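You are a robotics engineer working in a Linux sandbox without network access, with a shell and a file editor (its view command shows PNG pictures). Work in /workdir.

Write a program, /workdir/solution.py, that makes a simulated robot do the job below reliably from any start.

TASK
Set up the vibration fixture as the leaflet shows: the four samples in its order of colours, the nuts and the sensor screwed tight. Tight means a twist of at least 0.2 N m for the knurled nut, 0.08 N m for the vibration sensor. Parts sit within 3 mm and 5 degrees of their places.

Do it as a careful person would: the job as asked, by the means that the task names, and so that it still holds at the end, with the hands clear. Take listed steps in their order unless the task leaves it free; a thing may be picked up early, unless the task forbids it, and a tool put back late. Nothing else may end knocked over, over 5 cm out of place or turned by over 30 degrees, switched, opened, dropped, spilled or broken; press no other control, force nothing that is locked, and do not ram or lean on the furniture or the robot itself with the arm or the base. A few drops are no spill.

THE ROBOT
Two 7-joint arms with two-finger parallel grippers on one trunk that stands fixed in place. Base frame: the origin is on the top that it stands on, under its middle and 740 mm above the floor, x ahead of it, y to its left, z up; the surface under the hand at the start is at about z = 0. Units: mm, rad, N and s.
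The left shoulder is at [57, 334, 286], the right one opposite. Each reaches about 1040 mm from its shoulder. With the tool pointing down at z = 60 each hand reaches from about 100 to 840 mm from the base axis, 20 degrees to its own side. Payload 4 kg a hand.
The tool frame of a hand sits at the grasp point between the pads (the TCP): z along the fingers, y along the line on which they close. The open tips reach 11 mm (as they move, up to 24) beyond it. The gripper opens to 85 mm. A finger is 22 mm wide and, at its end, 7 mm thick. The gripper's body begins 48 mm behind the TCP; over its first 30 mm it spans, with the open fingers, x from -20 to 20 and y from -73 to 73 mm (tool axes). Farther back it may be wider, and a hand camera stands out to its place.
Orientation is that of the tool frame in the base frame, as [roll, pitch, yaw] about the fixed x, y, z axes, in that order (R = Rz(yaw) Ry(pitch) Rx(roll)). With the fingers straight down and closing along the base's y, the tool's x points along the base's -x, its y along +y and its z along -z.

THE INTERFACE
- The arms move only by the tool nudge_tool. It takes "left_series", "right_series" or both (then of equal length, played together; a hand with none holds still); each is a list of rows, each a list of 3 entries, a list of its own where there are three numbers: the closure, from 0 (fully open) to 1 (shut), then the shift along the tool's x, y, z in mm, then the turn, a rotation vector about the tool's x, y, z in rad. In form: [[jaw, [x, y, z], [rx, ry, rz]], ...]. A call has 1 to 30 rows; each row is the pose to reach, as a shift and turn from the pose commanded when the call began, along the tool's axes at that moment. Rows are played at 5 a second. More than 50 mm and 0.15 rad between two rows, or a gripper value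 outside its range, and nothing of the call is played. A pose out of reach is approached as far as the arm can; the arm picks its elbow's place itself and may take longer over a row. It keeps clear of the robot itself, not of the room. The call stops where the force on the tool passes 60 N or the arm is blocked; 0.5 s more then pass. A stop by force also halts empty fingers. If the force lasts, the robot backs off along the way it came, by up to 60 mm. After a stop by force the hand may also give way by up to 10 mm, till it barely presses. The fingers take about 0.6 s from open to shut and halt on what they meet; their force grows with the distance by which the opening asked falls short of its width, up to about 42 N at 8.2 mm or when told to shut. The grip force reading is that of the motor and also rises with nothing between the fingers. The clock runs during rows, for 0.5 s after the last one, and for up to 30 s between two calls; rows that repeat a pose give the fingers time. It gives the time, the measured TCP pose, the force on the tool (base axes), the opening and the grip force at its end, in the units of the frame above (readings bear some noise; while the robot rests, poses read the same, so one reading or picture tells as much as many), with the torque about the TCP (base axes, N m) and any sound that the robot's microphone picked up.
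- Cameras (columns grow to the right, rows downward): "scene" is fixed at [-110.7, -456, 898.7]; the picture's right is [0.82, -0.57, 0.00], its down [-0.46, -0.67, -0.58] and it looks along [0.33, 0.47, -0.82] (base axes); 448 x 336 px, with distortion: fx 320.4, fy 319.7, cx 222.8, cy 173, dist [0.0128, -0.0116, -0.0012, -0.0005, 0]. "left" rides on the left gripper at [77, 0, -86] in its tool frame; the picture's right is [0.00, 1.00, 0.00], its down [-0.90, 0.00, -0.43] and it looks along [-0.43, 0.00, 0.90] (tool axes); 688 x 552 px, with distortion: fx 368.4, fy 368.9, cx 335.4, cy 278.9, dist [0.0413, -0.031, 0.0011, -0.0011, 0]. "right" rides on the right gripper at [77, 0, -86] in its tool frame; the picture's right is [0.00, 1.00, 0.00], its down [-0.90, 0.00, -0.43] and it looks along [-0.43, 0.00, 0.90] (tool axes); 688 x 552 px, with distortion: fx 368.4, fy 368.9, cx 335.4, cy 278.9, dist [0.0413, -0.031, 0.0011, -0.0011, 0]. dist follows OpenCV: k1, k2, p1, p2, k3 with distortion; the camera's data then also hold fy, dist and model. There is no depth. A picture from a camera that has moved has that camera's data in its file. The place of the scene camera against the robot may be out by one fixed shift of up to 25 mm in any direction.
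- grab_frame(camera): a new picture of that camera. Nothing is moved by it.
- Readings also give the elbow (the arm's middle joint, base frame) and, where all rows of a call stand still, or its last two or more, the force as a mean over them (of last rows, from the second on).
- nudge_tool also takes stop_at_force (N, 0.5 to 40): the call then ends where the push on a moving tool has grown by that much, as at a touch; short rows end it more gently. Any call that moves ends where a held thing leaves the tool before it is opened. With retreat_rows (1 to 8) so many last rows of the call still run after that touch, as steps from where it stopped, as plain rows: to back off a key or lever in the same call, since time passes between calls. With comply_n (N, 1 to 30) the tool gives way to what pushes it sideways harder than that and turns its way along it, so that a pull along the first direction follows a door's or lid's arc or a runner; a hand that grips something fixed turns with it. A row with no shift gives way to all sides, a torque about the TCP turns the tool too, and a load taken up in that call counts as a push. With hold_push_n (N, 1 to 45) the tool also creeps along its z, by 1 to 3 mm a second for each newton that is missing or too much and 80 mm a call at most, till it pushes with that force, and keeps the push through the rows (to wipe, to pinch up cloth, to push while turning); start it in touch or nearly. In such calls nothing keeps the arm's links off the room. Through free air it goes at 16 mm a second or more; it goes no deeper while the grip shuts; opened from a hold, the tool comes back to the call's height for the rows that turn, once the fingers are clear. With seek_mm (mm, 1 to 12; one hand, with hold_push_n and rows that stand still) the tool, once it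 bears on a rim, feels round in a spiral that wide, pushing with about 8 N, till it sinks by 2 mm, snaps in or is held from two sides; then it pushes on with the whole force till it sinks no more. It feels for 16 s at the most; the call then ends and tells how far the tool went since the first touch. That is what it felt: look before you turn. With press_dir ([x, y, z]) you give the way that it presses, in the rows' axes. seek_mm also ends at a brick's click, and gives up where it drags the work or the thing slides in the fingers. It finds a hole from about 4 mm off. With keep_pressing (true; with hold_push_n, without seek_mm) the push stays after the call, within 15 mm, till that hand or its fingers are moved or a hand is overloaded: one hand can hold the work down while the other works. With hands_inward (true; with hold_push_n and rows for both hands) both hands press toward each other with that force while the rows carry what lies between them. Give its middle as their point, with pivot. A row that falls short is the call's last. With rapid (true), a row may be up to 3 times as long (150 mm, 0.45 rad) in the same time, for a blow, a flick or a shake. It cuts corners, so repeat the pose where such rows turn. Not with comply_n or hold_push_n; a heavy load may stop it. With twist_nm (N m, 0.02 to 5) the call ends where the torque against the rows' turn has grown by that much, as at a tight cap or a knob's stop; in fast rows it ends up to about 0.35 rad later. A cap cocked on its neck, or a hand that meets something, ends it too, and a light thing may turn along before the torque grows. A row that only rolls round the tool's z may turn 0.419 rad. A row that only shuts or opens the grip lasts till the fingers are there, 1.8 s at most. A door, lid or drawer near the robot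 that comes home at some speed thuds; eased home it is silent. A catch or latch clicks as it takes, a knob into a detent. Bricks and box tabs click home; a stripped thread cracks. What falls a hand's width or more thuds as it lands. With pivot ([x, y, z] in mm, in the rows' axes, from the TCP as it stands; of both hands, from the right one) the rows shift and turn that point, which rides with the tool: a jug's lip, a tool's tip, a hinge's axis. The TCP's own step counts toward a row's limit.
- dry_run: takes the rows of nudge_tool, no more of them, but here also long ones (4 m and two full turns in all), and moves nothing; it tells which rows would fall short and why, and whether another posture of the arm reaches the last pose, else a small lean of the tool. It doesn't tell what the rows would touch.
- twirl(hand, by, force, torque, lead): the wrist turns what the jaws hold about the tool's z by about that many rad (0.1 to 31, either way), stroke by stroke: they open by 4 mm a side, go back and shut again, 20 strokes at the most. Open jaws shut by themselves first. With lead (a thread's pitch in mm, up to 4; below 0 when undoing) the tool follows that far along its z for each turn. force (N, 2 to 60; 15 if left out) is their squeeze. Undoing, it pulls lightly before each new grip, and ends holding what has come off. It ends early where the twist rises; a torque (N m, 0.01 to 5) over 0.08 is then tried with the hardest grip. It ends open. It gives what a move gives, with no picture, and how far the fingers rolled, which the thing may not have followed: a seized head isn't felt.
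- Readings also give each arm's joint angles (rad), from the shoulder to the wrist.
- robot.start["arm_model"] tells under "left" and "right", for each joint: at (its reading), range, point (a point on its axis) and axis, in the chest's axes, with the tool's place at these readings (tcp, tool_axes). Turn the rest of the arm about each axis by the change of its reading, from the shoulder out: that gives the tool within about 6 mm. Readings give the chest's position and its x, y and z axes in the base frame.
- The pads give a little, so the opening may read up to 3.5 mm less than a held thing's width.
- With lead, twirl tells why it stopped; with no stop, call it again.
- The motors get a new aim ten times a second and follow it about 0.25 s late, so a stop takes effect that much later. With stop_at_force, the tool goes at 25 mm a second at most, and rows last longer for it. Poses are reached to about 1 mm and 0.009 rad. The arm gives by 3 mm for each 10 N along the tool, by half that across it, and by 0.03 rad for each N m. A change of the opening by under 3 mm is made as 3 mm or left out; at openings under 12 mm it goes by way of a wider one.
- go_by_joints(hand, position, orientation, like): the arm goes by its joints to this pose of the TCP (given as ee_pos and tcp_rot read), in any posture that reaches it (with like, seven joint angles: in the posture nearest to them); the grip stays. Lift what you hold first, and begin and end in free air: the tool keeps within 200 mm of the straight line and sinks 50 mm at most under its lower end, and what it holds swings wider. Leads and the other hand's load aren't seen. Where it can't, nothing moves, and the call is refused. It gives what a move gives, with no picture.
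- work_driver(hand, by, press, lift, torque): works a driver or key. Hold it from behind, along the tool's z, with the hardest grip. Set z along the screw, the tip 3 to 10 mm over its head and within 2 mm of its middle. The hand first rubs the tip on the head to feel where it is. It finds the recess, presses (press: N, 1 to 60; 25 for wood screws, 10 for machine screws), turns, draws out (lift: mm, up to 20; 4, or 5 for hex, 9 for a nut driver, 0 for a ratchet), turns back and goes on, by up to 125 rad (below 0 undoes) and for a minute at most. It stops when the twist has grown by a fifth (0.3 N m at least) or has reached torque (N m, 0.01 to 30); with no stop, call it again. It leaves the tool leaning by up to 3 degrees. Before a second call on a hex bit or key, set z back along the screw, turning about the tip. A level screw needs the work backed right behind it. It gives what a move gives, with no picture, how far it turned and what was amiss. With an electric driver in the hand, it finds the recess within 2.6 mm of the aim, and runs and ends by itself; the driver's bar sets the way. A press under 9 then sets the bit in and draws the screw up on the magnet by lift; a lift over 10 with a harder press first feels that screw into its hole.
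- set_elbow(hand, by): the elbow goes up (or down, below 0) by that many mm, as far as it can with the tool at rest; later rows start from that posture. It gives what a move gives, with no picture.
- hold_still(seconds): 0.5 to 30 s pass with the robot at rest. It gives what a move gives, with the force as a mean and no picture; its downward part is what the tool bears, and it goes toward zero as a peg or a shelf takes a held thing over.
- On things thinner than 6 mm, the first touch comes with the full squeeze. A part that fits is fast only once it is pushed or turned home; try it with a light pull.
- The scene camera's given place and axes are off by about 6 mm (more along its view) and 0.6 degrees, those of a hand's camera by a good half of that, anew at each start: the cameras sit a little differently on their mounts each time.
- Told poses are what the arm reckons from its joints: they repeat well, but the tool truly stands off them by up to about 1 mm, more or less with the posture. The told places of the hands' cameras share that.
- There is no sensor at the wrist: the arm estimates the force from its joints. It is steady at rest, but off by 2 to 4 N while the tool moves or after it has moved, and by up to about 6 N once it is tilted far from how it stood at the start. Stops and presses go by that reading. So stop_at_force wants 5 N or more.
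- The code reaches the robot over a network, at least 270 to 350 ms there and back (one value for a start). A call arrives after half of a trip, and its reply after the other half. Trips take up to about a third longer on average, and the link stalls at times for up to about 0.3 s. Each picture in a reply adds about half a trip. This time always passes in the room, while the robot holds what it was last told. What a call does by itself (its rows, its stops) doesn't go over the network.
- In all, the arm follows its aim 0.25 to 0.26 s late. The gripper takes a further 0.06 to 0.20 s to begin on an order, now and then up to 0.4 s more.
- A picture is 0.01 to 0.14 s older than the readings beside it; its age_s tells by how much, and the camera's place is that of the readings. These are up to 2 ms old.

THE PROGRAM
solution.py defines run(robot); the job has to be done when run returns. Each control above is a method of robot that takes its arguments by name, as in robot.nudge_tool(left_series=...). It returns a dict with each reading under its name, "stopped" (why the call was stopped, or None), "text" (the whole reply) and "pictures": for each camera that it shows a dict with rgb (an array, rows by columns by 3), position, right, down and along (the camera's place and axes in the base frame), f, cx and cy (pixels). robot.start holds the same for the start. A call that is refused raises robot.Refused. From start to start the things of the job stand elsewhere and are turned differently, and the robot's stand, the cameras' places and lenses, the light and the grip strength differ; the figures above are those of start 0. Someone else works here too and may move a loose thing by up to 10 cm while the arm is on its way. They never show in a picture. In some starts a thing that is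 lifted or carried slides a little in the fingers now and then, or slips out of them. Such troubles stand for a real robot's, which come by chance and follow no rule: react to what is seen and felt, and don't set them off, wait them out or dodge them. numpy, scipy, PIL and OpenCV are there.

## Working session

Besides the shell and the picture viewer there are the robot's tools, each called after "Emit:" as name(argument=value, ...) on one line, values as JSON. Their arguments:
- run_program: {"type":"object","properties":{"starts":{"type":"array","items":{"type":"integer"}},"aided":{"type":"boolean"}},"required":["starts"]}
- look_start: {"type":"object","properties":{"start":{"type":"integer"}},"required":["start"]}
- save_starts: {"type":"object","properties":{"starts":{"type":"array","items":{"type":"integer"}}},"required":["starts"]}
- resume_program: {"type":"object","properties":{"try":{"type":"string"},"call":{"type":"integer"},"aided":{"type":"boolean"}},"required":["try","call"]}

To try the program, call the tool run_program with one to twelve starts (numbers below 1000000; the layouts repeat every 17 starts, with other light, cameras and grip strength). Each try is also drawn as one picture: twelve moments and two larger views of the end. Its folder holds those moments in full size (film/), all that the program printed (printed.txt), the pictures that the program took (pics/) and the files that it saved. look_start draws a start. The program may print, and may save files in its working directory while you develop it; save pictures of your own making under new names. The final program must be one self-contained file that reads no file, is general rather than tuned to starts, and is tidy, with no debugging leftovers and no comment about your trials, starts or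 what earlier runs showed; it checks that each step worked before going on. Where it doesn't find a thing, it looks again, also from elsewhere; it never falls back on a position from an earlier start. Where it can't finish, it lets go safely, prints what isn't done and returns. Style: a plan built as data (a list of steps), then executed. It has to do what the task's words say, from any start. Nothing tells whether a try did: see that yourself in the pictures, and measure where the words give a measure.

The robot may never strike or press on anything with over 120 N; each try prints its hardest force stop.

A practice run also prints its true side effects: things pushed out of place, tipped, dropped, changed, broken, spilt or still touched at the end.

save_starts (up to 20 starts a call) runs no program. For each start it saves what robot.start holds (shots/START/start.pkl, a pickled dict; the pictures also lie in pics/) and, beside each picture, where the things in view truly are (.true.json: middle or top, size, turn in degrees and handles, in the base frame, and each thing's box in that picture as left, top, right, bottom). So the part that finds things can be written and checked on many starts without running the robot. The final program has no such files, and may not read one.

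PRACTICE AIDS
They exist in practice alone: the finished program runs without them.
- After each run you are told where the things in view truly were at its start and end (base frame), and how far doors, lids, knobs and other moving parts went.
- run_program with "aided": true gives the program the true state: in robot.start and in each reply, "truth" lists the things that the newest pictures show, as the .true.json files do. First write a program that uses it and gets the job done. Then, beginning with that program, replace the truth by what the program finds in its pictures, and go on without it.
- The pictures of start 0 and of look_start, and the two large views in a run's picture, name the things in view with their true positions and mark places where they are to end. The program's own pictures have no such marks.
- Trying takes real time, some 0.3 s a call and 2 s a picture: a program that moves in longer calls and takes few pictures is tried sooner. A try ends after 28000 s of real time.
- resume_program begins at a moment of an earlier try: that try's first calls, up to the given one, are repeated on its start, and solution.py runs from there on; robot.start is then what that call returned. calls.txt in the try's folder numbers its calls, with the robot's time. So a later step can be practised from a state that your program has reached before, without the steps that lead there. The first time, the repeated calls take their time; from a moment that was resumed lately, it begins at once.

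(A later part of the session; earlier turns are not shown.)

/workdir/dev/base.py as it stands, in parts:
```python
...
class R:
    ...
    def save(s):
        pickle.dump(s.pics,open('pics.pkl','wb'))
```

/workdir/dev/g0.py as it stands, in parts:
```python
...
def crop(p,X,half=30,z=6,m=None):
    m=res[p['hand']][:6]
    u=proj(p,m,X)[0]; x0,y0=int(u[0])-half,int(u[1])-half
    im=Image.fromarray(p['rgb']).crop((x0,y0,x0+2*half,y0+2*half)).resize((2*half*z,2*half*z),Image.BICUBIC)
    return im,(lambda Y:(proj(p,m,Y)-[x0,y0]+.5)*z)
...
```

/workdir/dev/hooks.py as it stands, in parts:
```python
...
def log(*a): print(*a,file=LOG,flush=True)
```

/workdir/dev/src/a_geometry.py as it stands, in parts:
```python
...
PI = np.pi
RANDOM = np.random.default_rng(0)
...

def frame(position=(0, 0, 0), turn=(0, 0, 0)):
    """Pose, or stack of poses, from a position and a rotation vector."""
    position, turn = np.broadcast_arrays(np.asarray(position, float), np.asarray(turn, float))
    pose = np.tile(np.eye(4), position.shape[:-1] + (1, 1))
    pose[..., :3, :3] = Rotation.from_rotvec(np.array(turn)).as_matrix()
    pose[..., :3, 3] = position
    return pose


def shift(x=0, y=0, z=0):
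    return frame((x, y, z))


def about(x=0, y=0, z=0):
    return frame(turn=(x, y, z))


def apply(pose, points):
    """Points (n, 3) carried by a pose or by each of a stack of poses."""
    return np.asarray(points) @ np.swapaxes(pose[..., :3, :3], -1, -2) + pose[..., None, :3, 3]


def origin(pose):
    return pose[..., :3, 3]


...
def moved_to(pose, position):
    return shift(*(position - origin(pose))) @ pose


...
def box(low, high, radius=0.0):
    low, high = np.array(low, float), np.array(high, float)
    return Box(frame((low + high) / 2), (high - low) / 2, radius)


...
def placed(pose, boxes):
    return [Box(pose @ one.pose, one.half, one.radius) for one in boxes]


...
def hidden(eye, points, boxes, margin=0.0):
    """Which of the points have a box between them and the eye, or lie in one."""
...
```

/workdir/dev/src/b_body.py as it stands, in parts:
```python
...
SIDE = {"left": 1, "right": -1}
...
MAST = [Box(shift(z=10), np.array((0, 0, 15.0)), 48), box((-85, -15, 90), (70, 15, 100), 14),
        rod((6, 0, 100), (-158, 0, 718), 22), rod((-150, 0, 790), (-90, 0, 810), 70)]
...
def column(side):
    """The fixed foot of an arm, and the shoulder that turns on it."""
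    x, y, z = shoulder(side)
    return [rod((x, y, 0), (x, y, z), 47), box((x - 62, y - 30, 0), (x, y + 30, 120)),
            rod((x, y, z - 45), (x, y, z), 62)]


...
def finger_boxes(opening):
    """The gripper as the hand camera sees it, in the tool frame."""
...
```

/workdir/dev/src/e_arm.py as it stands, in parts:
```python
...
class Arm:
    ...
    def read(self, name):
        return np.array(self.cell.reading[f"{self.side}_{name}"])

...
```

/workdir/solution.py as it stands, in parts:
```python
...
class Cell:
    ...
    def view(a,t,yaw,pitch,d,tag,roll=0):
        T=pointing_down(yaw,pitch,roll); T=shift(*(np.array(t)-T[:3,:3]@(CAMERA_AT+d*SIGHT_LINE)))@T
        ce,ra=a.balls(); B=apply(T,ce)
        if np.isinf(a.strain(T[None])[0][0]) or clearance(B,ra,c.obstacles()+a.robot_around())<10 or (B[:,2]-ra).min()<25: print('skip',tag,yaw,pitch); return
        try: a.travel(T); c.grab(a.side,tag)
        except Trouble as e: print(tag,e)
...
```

```bash
cd /workdir; cat > dev/src/c_shapes.py <<'E'
# ---------------------------------------------------------------------------------------------
# The shapes of the things
# ---------------------------------------------------------------------------------------------

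class Solid:
    """A convex piece of a thing."""

    def __init__(self, points, look):
        self.points, self.look = np.array(points, float), look
        self.hull = ConvexHull(self.points)
        self.planes = np.unique(self.hull.equations.round(6), axis=0)

    def depth(self, points):
        return -(points @ self.planes[:, :3].T + self.planes[:, 3]).max(1)

    def hides(self, eye, points):
        start = self.planes[:, :3] @ eye + self.planes[:, 3] + 0.1
        rate = (points - eye) @ self.planes[:, :3].T + 1e-12
        crossing = -start / rate
        enter = np.where(rate < 0, crossing, 0).max(1)
        return enter < np.where(rate > 0, crossing, 1).min(1).clip(max=1)

    def edges(self, spacing):
        """Rows of: a point on an edge, the edge's direction, and the normals of its two faces."""
        rows = []
        for face, (corners, neighbours) in enumerate(zip(self.hull.simplices, self.hull.neighbors)):
            for opposite, other in enumerate(neighbours):
                first, second = self.hull.equations[[face, other], :3]
                if other > face and first @ second < 0.9999:
                    start, end = self.points[np.delete(corners, opposite)]
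                    count = max(1, round(norm(end - start) / spacing))
                    rows += [np.r_[start + (end - start) * (k + 0.5) / count, (end - start) / norm(end - start),
                                   first, second] for k in range(count)]
        return np.array(rows)


def cuboid(low, high, look):
    return Solid(list(itertools.product(*zip(low, high))), look)


def turned(profile, look, sides=32, at=np.eye(4)):
    """A round or many-sided piece about z, from pairs of corner radius and height."""
    angles = (np.arange(sides) + 0.5) * 2 * PI / sides
    return Solid(apply(at, [(r * np.cos(a), r * np.sin(a), z) for r, z in profile for a in angles]), look)


class Shape:
    """A thing made of convex pieces. Holes are rims (x, y, z, radius, +1 on top or -1 below)."""

    def __init__(self, solids, holes=(), spacing=2.5):
        self.solids = solids
        self.boxes = [box(solid.points.min(0), solid.points.max(0)) for solid in solids]
        self.corners = np.vstack([solid.points for solid in solids])
        edges = []
        for solid in solids:
            rows = solid.edges(spacing)
            for other in solids:
                if other is not solid:
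                    rows = rows[other.depth(rows[:, :3]) < -0.05]
            edges.append(rows)
        for x, y, z, radius, facing in holes:
            edges.append([(x + radius * np.cos(a), y + radius * np.sin(a), z, -np.sin(a), np.cos(a), 0,
                           0, 0, facing, 0, 0, 0) for a in np.arange(20) * PI / 10])
        self.edges = np.vstack(edges)
        cells = (self.edges[:, :3] // 7).astype(int)
        self.skin = self.edges[np.unique(cells, axis=0, return_index=True)[1], :3]

    def outline(self, eye):
        """Points and directions of the edges that show from the eye, in the shape's own frame."""
        points, directions, first, second = np.hsplit(self.edges, 4)
        faces = [((eye - points) * normal).sum(1) > 0 for normal in (first, second)]
        shown = (faces[0] != faces[1]) | (faces[0] & ((first * second).sum(1) < 0.85))
        points, directions = points[shown], directions[shown]
        free = ~np.any([solid.hides(eye, points) for solid in self.solids], axis=0)
        return points[free], directions[free]


STUD_U, STUD_V, STUD_TOP = 32.0, 95.0, 56.0
VEES = (63.0, 21.0, -21.0, -63.0)
PLATE_TOP = 18.0
BLOCK_AT, SLOT_AT = (-85.0, 44.0), (-90.0, -50.0)
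STUDS = [(u, v) for u in (STUD_U, -STUD_U) for v in (STUD_V, -STUD_V)]
PLATE_DOTS = np.array([(u, v, 0.0) for u in (0, -58) for v in range(-100, 101, 25)])
LENGTHWISE = about(y=PI / 2)


def plate_shape():
    """Its origin is on the top face between the studs; x points to the back, y to the left."""
    (block_u, block_v), (slot_u, slot_v) = BLOCK_AT, SLOT_AT
    return Shape([cuboid((-106, -120, -PLATE_TOP), (56, 120, 0), "metal"),
                  cuboid((slot_u - 5, slot_v - 28.3, 0), (slot_u + 5, slot_v + 28.3, 12), "black")]
                 + [turned(((3, 0), (3, STUD_TOP)), "metal", 16, shift(u, v)) for u, v in STUDS]
                 + [turned(((2.5, 0), (2.5, 10)), "metal", 16, shift(block_u, block_v + v)) for v in (-14, 14)])


def saddle_shape():
    marks = (108, *VEES, -108)
    solids = [cuboid((-108, -11, -10), (108, 11, 0), "black")]
    for high, low in zip(marks, marks[1:]):
        top = (low + 10 * (low > -108), high - 10 * (high < 108))
        solids.append(Solid([(x, y, z) for y in (-11, 11) for z, span in ((0, (low, high)), (10, top)) for x in span],
                            "black"))
    return Shape(solids, [(x, 0, 10 * up, 4.5, up) for x in (-STUD_V, STUD_V) for up in (1, -1)], 3.0)


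def sample_shape(colour):
    return Shape([turned(((14.6, -14), (14.6, 14)), colour, 8, LENGTHWISE)]
                 + [turned(((9, 14 * end), (9, 45 * end)), "grey", at=LENGTHWISE) for end in (1, -1)]
                 + [turned(((7.5, 45 * end), (4, 57 * end)), colour, at=LENGTHWISE) for end in (1, -1)])


def leaflet_shape():
    """Its origin is the middle of the lower edge; x points away from the reader."""
    return Shape([Solid([(x, y, z) for y in (-210, 210) for x, z in ((0, 0), (2, 0), (134, 265), (136, 264))], "white")],
                 spacing=8.0)


PLATE, SADDLE, LEAFLET = plate_shape(), saddle_shape(), leaflet_shape()
BAR = Shape([cuboid((-108, -11, -6), (108, 11, 6), "gold")],
            [(x, 0, 6 * up, 4.5, up) for x in (-STUD_V, STUD_V) for up in (1, -1)], 3.0)
NUT = Shape([turned(((13, -7.5), (13, 7.5)), "metal")], [(0, 0, 7.5 * up, 4.0, up) for up in (1, -1)])
BLOCK = Shape([cuboid((-23, -12, -10), (23, 12, 10), "blue"), turned(((2.5, 10), (2.5, 17)), "metal", 16)],
              [(x, 0, 10 * up, 3.5, up) for x in (-14, 14) for up in (1, -1)], 2.0)
SENSOR = Shape([turned(((11, -13), (11, -4)), "metal", 6), turned(((9, -4), (9, 13)), "metal"),
                turned(((3, 13), (3, 20)), "gold", 16)], [(0, 0, -13, 3.0, -1)], 1.5)
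TAG = Shape([cuboid((-25, -1.5, -22.5), (25, 1.5, 22.5), "yellow")], spacing=2.0)
HOLDER = Shape([cuboid((-34, -18, 0), (34, 18, 8), "black"), cuboid((-28.3, -5, 8), (28.3, 5, 23), "black")])


E
cat > dev/src/d_vision.py <<'E'
# ---------------------------------------------------------------------------------------------
# Pictures
# ---------------------------------------------------------------------------------------------

class View:
    """A picture from a hand camera, with the place of the camera and of what blocks its sight."""

    def __init__(self, picture, arm, tool, opening, screens):
        self.rgb, self.arm, self.tool = picture["rgb"], arm, tool
        self.told = np.eye(4)
        self.told[:3] = np.c_[picture["right"], picture["down"], picture["along"], picture["position"]]
        self.focal = np.array((picture["f"], picture.get("fy", picture["f"])))
        self.centre = np.array((picture["cx"], picture["cy"]))
        self.distortion = np.array(picture.get("dist", np.zeros(5)), float)
        self.screens = placed(tool, finger_boxes(opening)) + screens
        self.tones = cv2.GaussianBlur(np.log(self.rgb.astype(np.float32) + 25), (0, 0), 0.7)

    @property
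    def camera(self):
        return self.told @ self.arm.mount

    @property
    def eye(self):
        return origin(self.camera)

    def project(self, points, camera=None):
        camera = self.camera if camera is None else camera
        local = (points - origin(camera)) @ camera[:3, :3]
        depth = np.maximum(local[..., 2], 1e-3)
        x, y = np.clip(local[..., 0] / depth, -1.3, 1.3), np.clip(local[..., 1] / depth, -1.3, 1.3)
        k1, k2, p1, p2, k3 = self.distortion
        r2 = x * x + y * y
        scale = 1 + r2 * (k1 + r2 * (k2 + r2 * k3))
        bent = (x * scale + 2 * p1 * x * y + p2 * (r2 + 2 * x * x), y * scale + p1 * (r2 + 2 * y * y) + 2 * p2 * x * y)
        return np.stack(bent, -1) * self.focal + self.centre

    def on_level(self, pixels, height):
        """Where the rays through these pixels meet a level plane."""
        matrix = np.r_[np.c_[np.diag(self.focal), self.centre], [(0, 0, 1)]]
        flat = cv2.undistortPoints(np.asarray(pixels, np.float32).reshape(-1, 1, 2), matrix, self.distortion)[:, 0]
        rays = np.c_[flat, np.ones(len(flat))] @ self.camera[:3, :3].T
        return self.eye + rays * ((height - self.eye[2]) / np.minimum(rays[:, 2:], -0.02))

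    def shows(self, points, screens=(), border=3):
        pixels = self.project(points)
        inside = (pixels > border).all(1) & (pixels < np.array(self.rgb.shape[1::-1]) - 1 - border).all(1)
        inside[inside] = ~hidden(self.eye, points[inside], self.screens + list(screens), 0.3)
        return inside


def read_at(image, pixels):
    """The image's values at an array (rows, columns, 2) of pixel positions."""
    return cv2.remap(image, pixels.astype(np.float32), None, cv2.INTER_LINEAR, borderMode=cv2.BORDER_REPLICATE)


def edge_profiles(view, shape, pose, axes, reach, screens):
    """For each edge point in view: the contrast along its normal, in half pixels, and the
    pixels by which a shift or turn of the thing about the axes moves it along that normal."""
    points, directions = shape.outline(apply(inv(pose), [view.eye])[0])
    points, directions = apply(pose, points), directions @ pose[:3, :3].T
    shown = view.shows(points, screens)
    points, directions = points[shown], directions[shown]
    if not len(points):
        return np.zeros((0, 4 * reach + 1)), np.zeros((0, 6))
    pixels = view.project(points)
    tangent = view.project(points + 0.1 * directions) - pixels
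    tangent /= norm(tangent, axis=1, keepdims=True) + 1e-9
    normal = tangent[:, ::-1] * (1, -1)
    steps = np.arange(-2 * reach - 1, 2 * reach + 2)[:, None] / 2
    line = pixels[:, None] + steps * normal[:, None]
    tones = sum(read_at(view.tones, line + side * tangent[:, None]) for side in (-1.2, 0, 1.2)) / 3
    change = tones[:, 2:] - tones[:, :-2]
    contrast = np.sqrt(change.mean(-1) ** 2 + 4 * change.var(-1))
    motions = [np.broadcast_to(axis, points.shape) for axis in axes.T]
    motions += [np.cross(axis, points - origin(pose)) for axis in axes.T]
    rates = [((view.project(points + 0.002 * motion) - pixels) * normal).sum(1) / 0.002 for motion in motions]
    return contrast, np.array(rates).T


def fit_edges(views, shape, pose, spread, axes=np.eye(3), screens=()):
    """Lays the shape's edges onto those in the pictures. The spread says how far the pose may be
    off, along and about the axes. Gives the pose and the share of edge points that found an edge."""
    spread, total, support = np.array(spread, float), np.zeros(6), 0.0
    for reach in (14, 4, 3):
        found = [edge_profiles(view, shape, pose, axes, reach, screens) for view in views]
        contrast, rates = (np.vstack(part) for part in zip(*found))
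        if len(rates) < 15:
            return pose, 0.0
        rates, strength = rates * spread, contrast / (contrast + 0.06)
        offsets = np.arange(-2 * reach, 2 * reach + 1) / 2
        step = best_guess(strength, rates, reach) if reach > 5 else np.zeros(6)
        left, middle, right = contrast[:, :-2], contrast[:, 1:-1], contrast[:, 2:]
        peaks = np.where((middle >= left) & (middle > right), strength[:, 1:-1], 0)
        places = offsets[1:-1] + 0.25 * (left - right) / np.minimum(left - 2 * middle + right, -1e-9)
        rows = np.arange(len(rates))
        for width in (1.5, 1.0, 0.7, 0.7):
            liking = peaks ** 2 * np.exp(-0.5 * ((places - (rates @ step)[:, None]) / width) ** 2)
            best = liking.argmax(1)
            weighted = rates.T * liking[rows, best]
            step = np.linalg.solve(weighted @ rates + np.eye(6), weighted @ places[rows, best].clip(-reach, reach) - total)
        support = np.mean(liking[rows, best] > 0.07)
        total += step
        move = step * spread
        pose = moved_to(frame(turn=axes @ move[3:]) @ pose, origin(pose) + axes @ move[:3])
    return pose, support


def best_guess(strength, rates, reach):
    """The step, in units of the spread, that puts the most contrast under the edge points."""
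    smooth = cv2.GaussianBlur(strength.astype(np.float32), (7, 1), 1.5) ** 2
    smooth = np.pad(smooth, ((0, 0), (1, 1)), constant_values=np.median(smooth))
    picked = RANDOM.permutation(len(rates))[:250]
    guesses = RANDOM.normal(0, 1, (2500, 6)) * RANDOM.choice((0.3, 1), (2500, 1))
    for scatter in (0.3, 0.15, 0.07, 0):
        columns = np.clip(np.rint(2 * (guesses @ rates[picked].T + reach)).astype(int) + 1, 0, smooth.shape[1] - 1)
        score = smooth[picked, columns].mean(1) * (1 - 0.004 * (guesses ** 2).sum(1))
        leaders = guesses[np.argsort(-score)[:30]]
        guesses = np.vstack((leaders, np.repeat(leaders, 30, 0) + RANDOM.normal(0, scatter, (900, 6))))
    return leaders[0]


E
cat > dev/lib.py <<'E'
import glob,pickle,sys,json,time
for f in sorted(glob.glob('/workdir/dev/src/[a-d]*.py')): exec(compile(open(f).read(),f,'exec'))
from PIL import Image,ImageDraw
np.set_printoptions(precision=2,suppress=True,linewidth=200)
class A:
    def __init__(s,side,m=np.zeros(6)): s.side=side; s.mount=frame(m[:3],m[3:6]); s.table_colour=None
def mkview(p,arms,screens=[]):
    h=p['hand'];r=p['reading']
    v=View(p,arms[h],frame(r[h+'_ee_pos'],Rotation.from_euler('xyz',r[h+'_tcp_rot']).as_rotvec()),r[h+'_grip_width'],screens); v.tag=p.get('tag'); return v
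def overlay(v,shape,pose,size=480,pad=1.15,gamma=1,centre=None,half=None,draw=True,text=''):
    pts,_=shape.outline(apply(inv(pose),[v.eye])[0]); pts=apply(pose,pts); u=v.project(pts); ok=v.shows(pts)
    c=(u.min(0)+u.max(0))/2 if centre is None else v.project(np.array(centre,float)); h=int(max(np.ptp(u,axis=0))/2*pad)+3 if half is None else half
    x0,y0=int(c[0])-h,int(c[1])-h; z=size/(2*h)
    im=Image.fromarray((255*(v.rgb/255.)**gamma).astype(np.uint8)).crop((x0,y0,x0+2*h,y0+2*h)).resize((size,size),Image.BICUBIC); d=ImageDraw.Draw(im)
    if draw:
        for x,y in (u[ok]-[x0,y0]+.5)*z: d.ellipse((x-1,y-1,x+1,y+1),fill=(255,0,255))
    d.text((3,3),text,fill=(255,0,0))
    return im
def sheet(ims,out,cols):
    w,h=ims[0].size; W=Image.new('RGB',(w*cols,h*((len(ims)+cols-1)//cols)))
    for i,im in enumerate(ims): W.paste(im,((i%cols)*w,(i//cols)*h))
    W.save(out)
E
cat > dev/t.py <<'E'
exec(open('dev/lib.py').read())
res=pickle.load(open('dev/cal0.pkl','rb')); arms={h:A(h,res[h]) for h in SIDE}
V=[mkview(p,arms) for p in pickle.load(open('runs/006_start10/pics.pkl','rb'))]
r=np.radians; ims=[]
for tag,shape,T in(('block',BLOCK,shift(418,-101,10)@about(z=r(-103))),('sensor',SENSOR,shift(437,-183,9.5)@about(z=r(74))@about(y=PI/2)@about(z=0)),('green',sample_shape('green'),shift(351,-282,13.5)@about(z=r(-87))),('tag',TAG,shift(520,-281,30.5)@about(z=r(-84)))):
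    vs=[v for v in V if v.tag==tag]; t=time.time()
    T,s=fit_edges(vs,shape,T,(2,2,.5,.01,.01,.1)); print(tag,origin(T),Rotation.from_matrix(T[:3,:3]).as_euler('xyz',degrees=True),s,time.time()-t)
    ims+=[overlay(v,shape,T,560,pad=1.5 if tag=='tag' else 1.15) for v in vs[:3]]
sheet(ims,'dev/m1.png',3)
E
python3 dev/t.py
```

```text
block [ 416.79 -101.02   10.12] [  -0.51    0.1  -103.13] 0.9379699248120301 0.05559802055358887
sensor [ 435.14 -182.85    9.51] [-171.84   89.3   -97.81] 0.7903780068728522 0.0495762825012207
green [ 350.58 -281.3    13.22] [  0.05   0.19 -87.39] 0.8218954248366013 0.05003809928894043
tag [ 518.87 -280.47   30.  ] [  0.11   0.08 -83.97] 0.8430232558139535 0.042737722396850586
```

View /workdir/dev/m1.png

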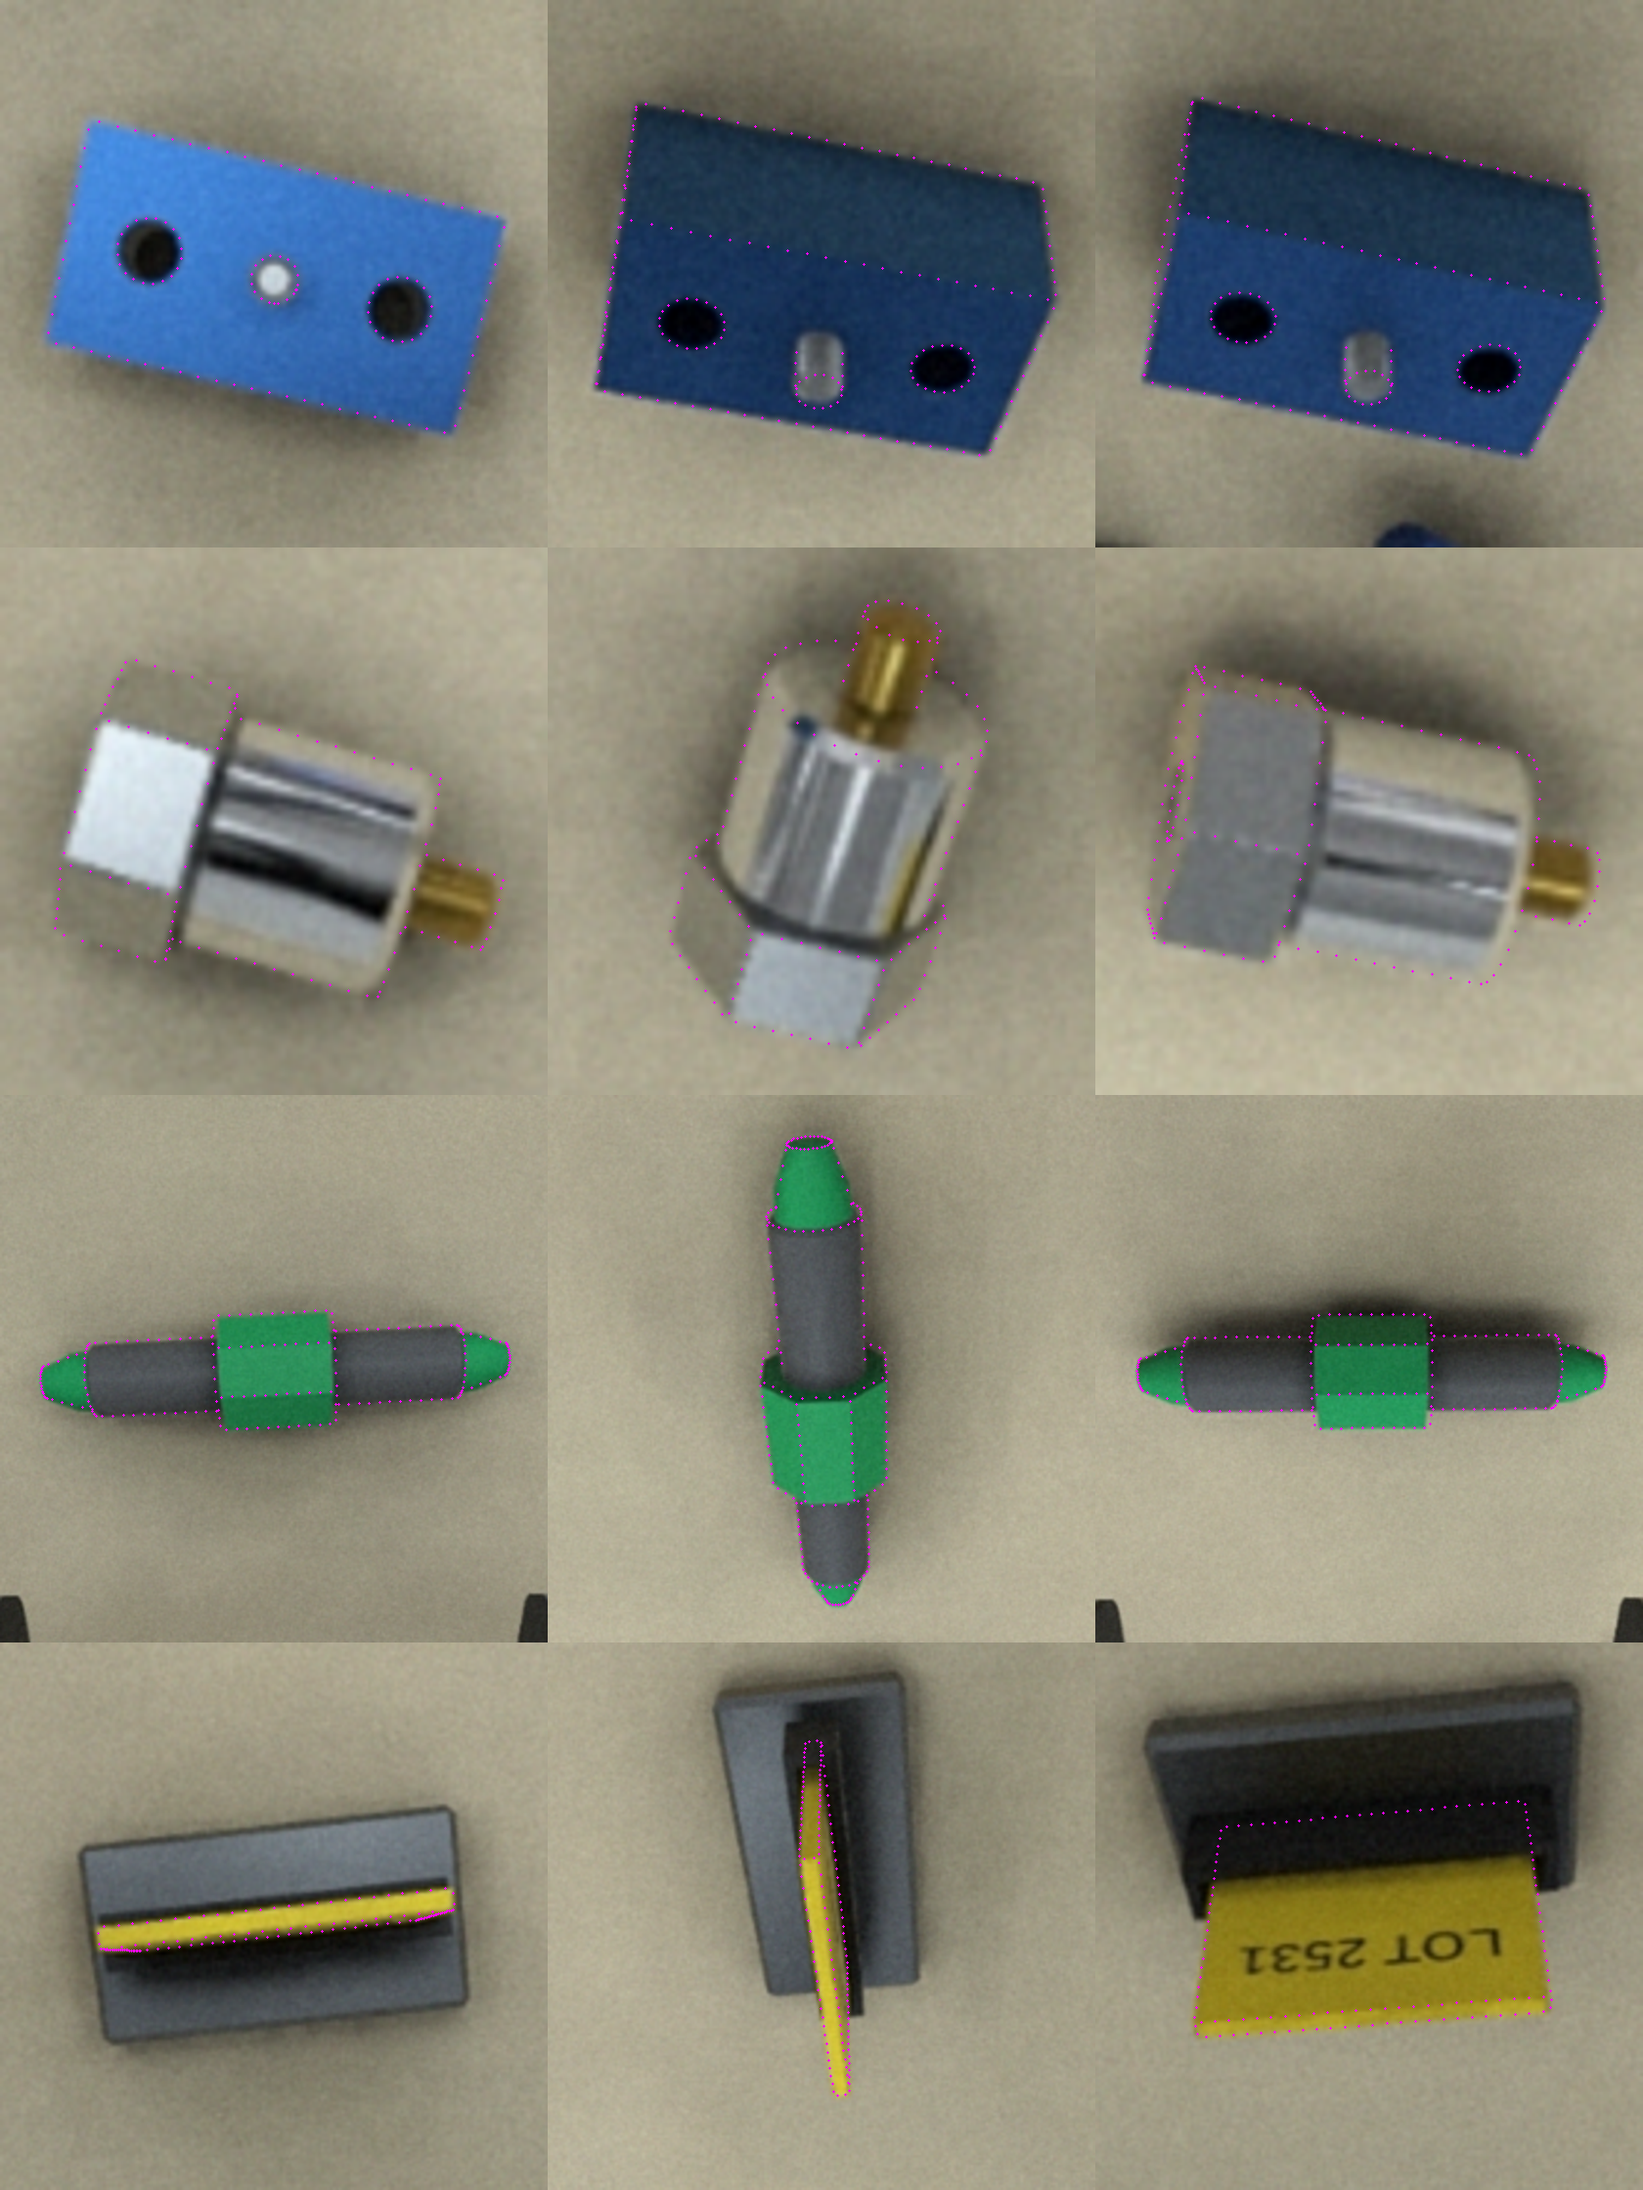

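```bash
cd /workdir; cat > dev/t.py <<'E'
exec(open('dev/lib.py').read())
res=pickle.load(open('dev/cal0.pkl','rb')); arms={h:A(h,res[h]) for h in SIDE}
V=[mkview(p,arms) for p in pickle.load(open('runs/006_start10/pics.pkl','rb'))]
r=np.radians; ims=[]
def f(tags,shape,T,sp=(2,2,.5,.01,.01,.02)):
    vs=[v for v in V if v.tag in tags and v.arm.side=='left']
    T,s=fit_edges(vs,shape,T,sp); print(tags,origin(T),Rotation.from_matrix(T[:3,:3]).as_euler('xyz',degrees=True),s); return vs,T
vs,T=f(['saddle'],SADDLE,shift(359,224,10)@about(z=r(8)))
ims+=[overlay(vs[1],SADDLE,T,480,gamma=.5,centre=apply(T,[(x,0,0)])[0],half=70) for x in(-75,0,75)]
vs,T=f(['bar'],BAR,shift(366,379,6)@about(z=r(174))); ims+=[overlay(vs[0],BAR,T,480,centre=apply(T,[(90,0,0)])[0],half=45)]
vs,T=f(['plate'],PLATE,shift(299,50.2,18.3),(.3,.3,.3,.001,.001,.001))
for tag,c in(('pins',(-85,44,5)),('slot',(-90,-50,5)),('stud',(-32,-95,35))):
    ims+=[overlay(v,PLATE,T,480,centre=apply(T,[c])[0],half=55 if tag!='pins' else 36,gamma=.6 if tag=='slot' else 1) for v in V if v.tag==tag]
vs=[v for v in V if v.tag=='saddle']
N,s=fit_edges([v for v in V if v.arm.side=='left' and v.tag in('plate','pins','saddle')],NUT,shift(408,137,7.5),(1,1,.5,0,0,0)); print(origin(N),s)
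ims+=[overlay(vs[1],NUT,N,480)]
vs,T=f(['leaf'],LEAFLET,shift(496,177,0),(3,3,0,0,0,.01))
ims+=[overlay(v,LEAFLET,T,480,centre=v.on_level([(344,276)],0)[0],half=344) for v in vs]
sheet(ims,'dev/m1.png',4)
ims=[]
for v in [v for v in V if v.tag=='mast']:
    im=v.rgb.copy(); yy,xx=np.mgrid[:552,:688]; X=v.on_level(np.c_[xx.ravel(),yy.ravel()],0)
    for B,col in((MAST+column('left')+column('right'),(255,0,255)),(v.screens,(0,255,0))):
        m=hidden(v.eye,X,B).reshape(552,688).astype(np.uint8); im[cv2.morphologyEx(m,cv2.MORPH_GRADIENT,np.ones((2,2)))>0]=col
    ims.append(Image.fromarray(im).rotate(180))
sheet(ims,'dev/m2.png',2)
E
python3 dev/t.py
```

```text
['saddle'] [358.34 223.83   9.91] [-0.27  0.05  8.08] 0.9119496855345912
['bar'] [365.02 378.57   6.02] [  0.01  -0.17 174.09] 0.9172661870503597
['plate'] [298.96  50.09  18.67] [0.05 0.01 0.09] 0.870213823968175
[406.28 137.08   7.67] 0.687089715536105
['leaf'] [496.68 176.9    0.  ] [0.   0.   0.17] 0.5274725274725275
```

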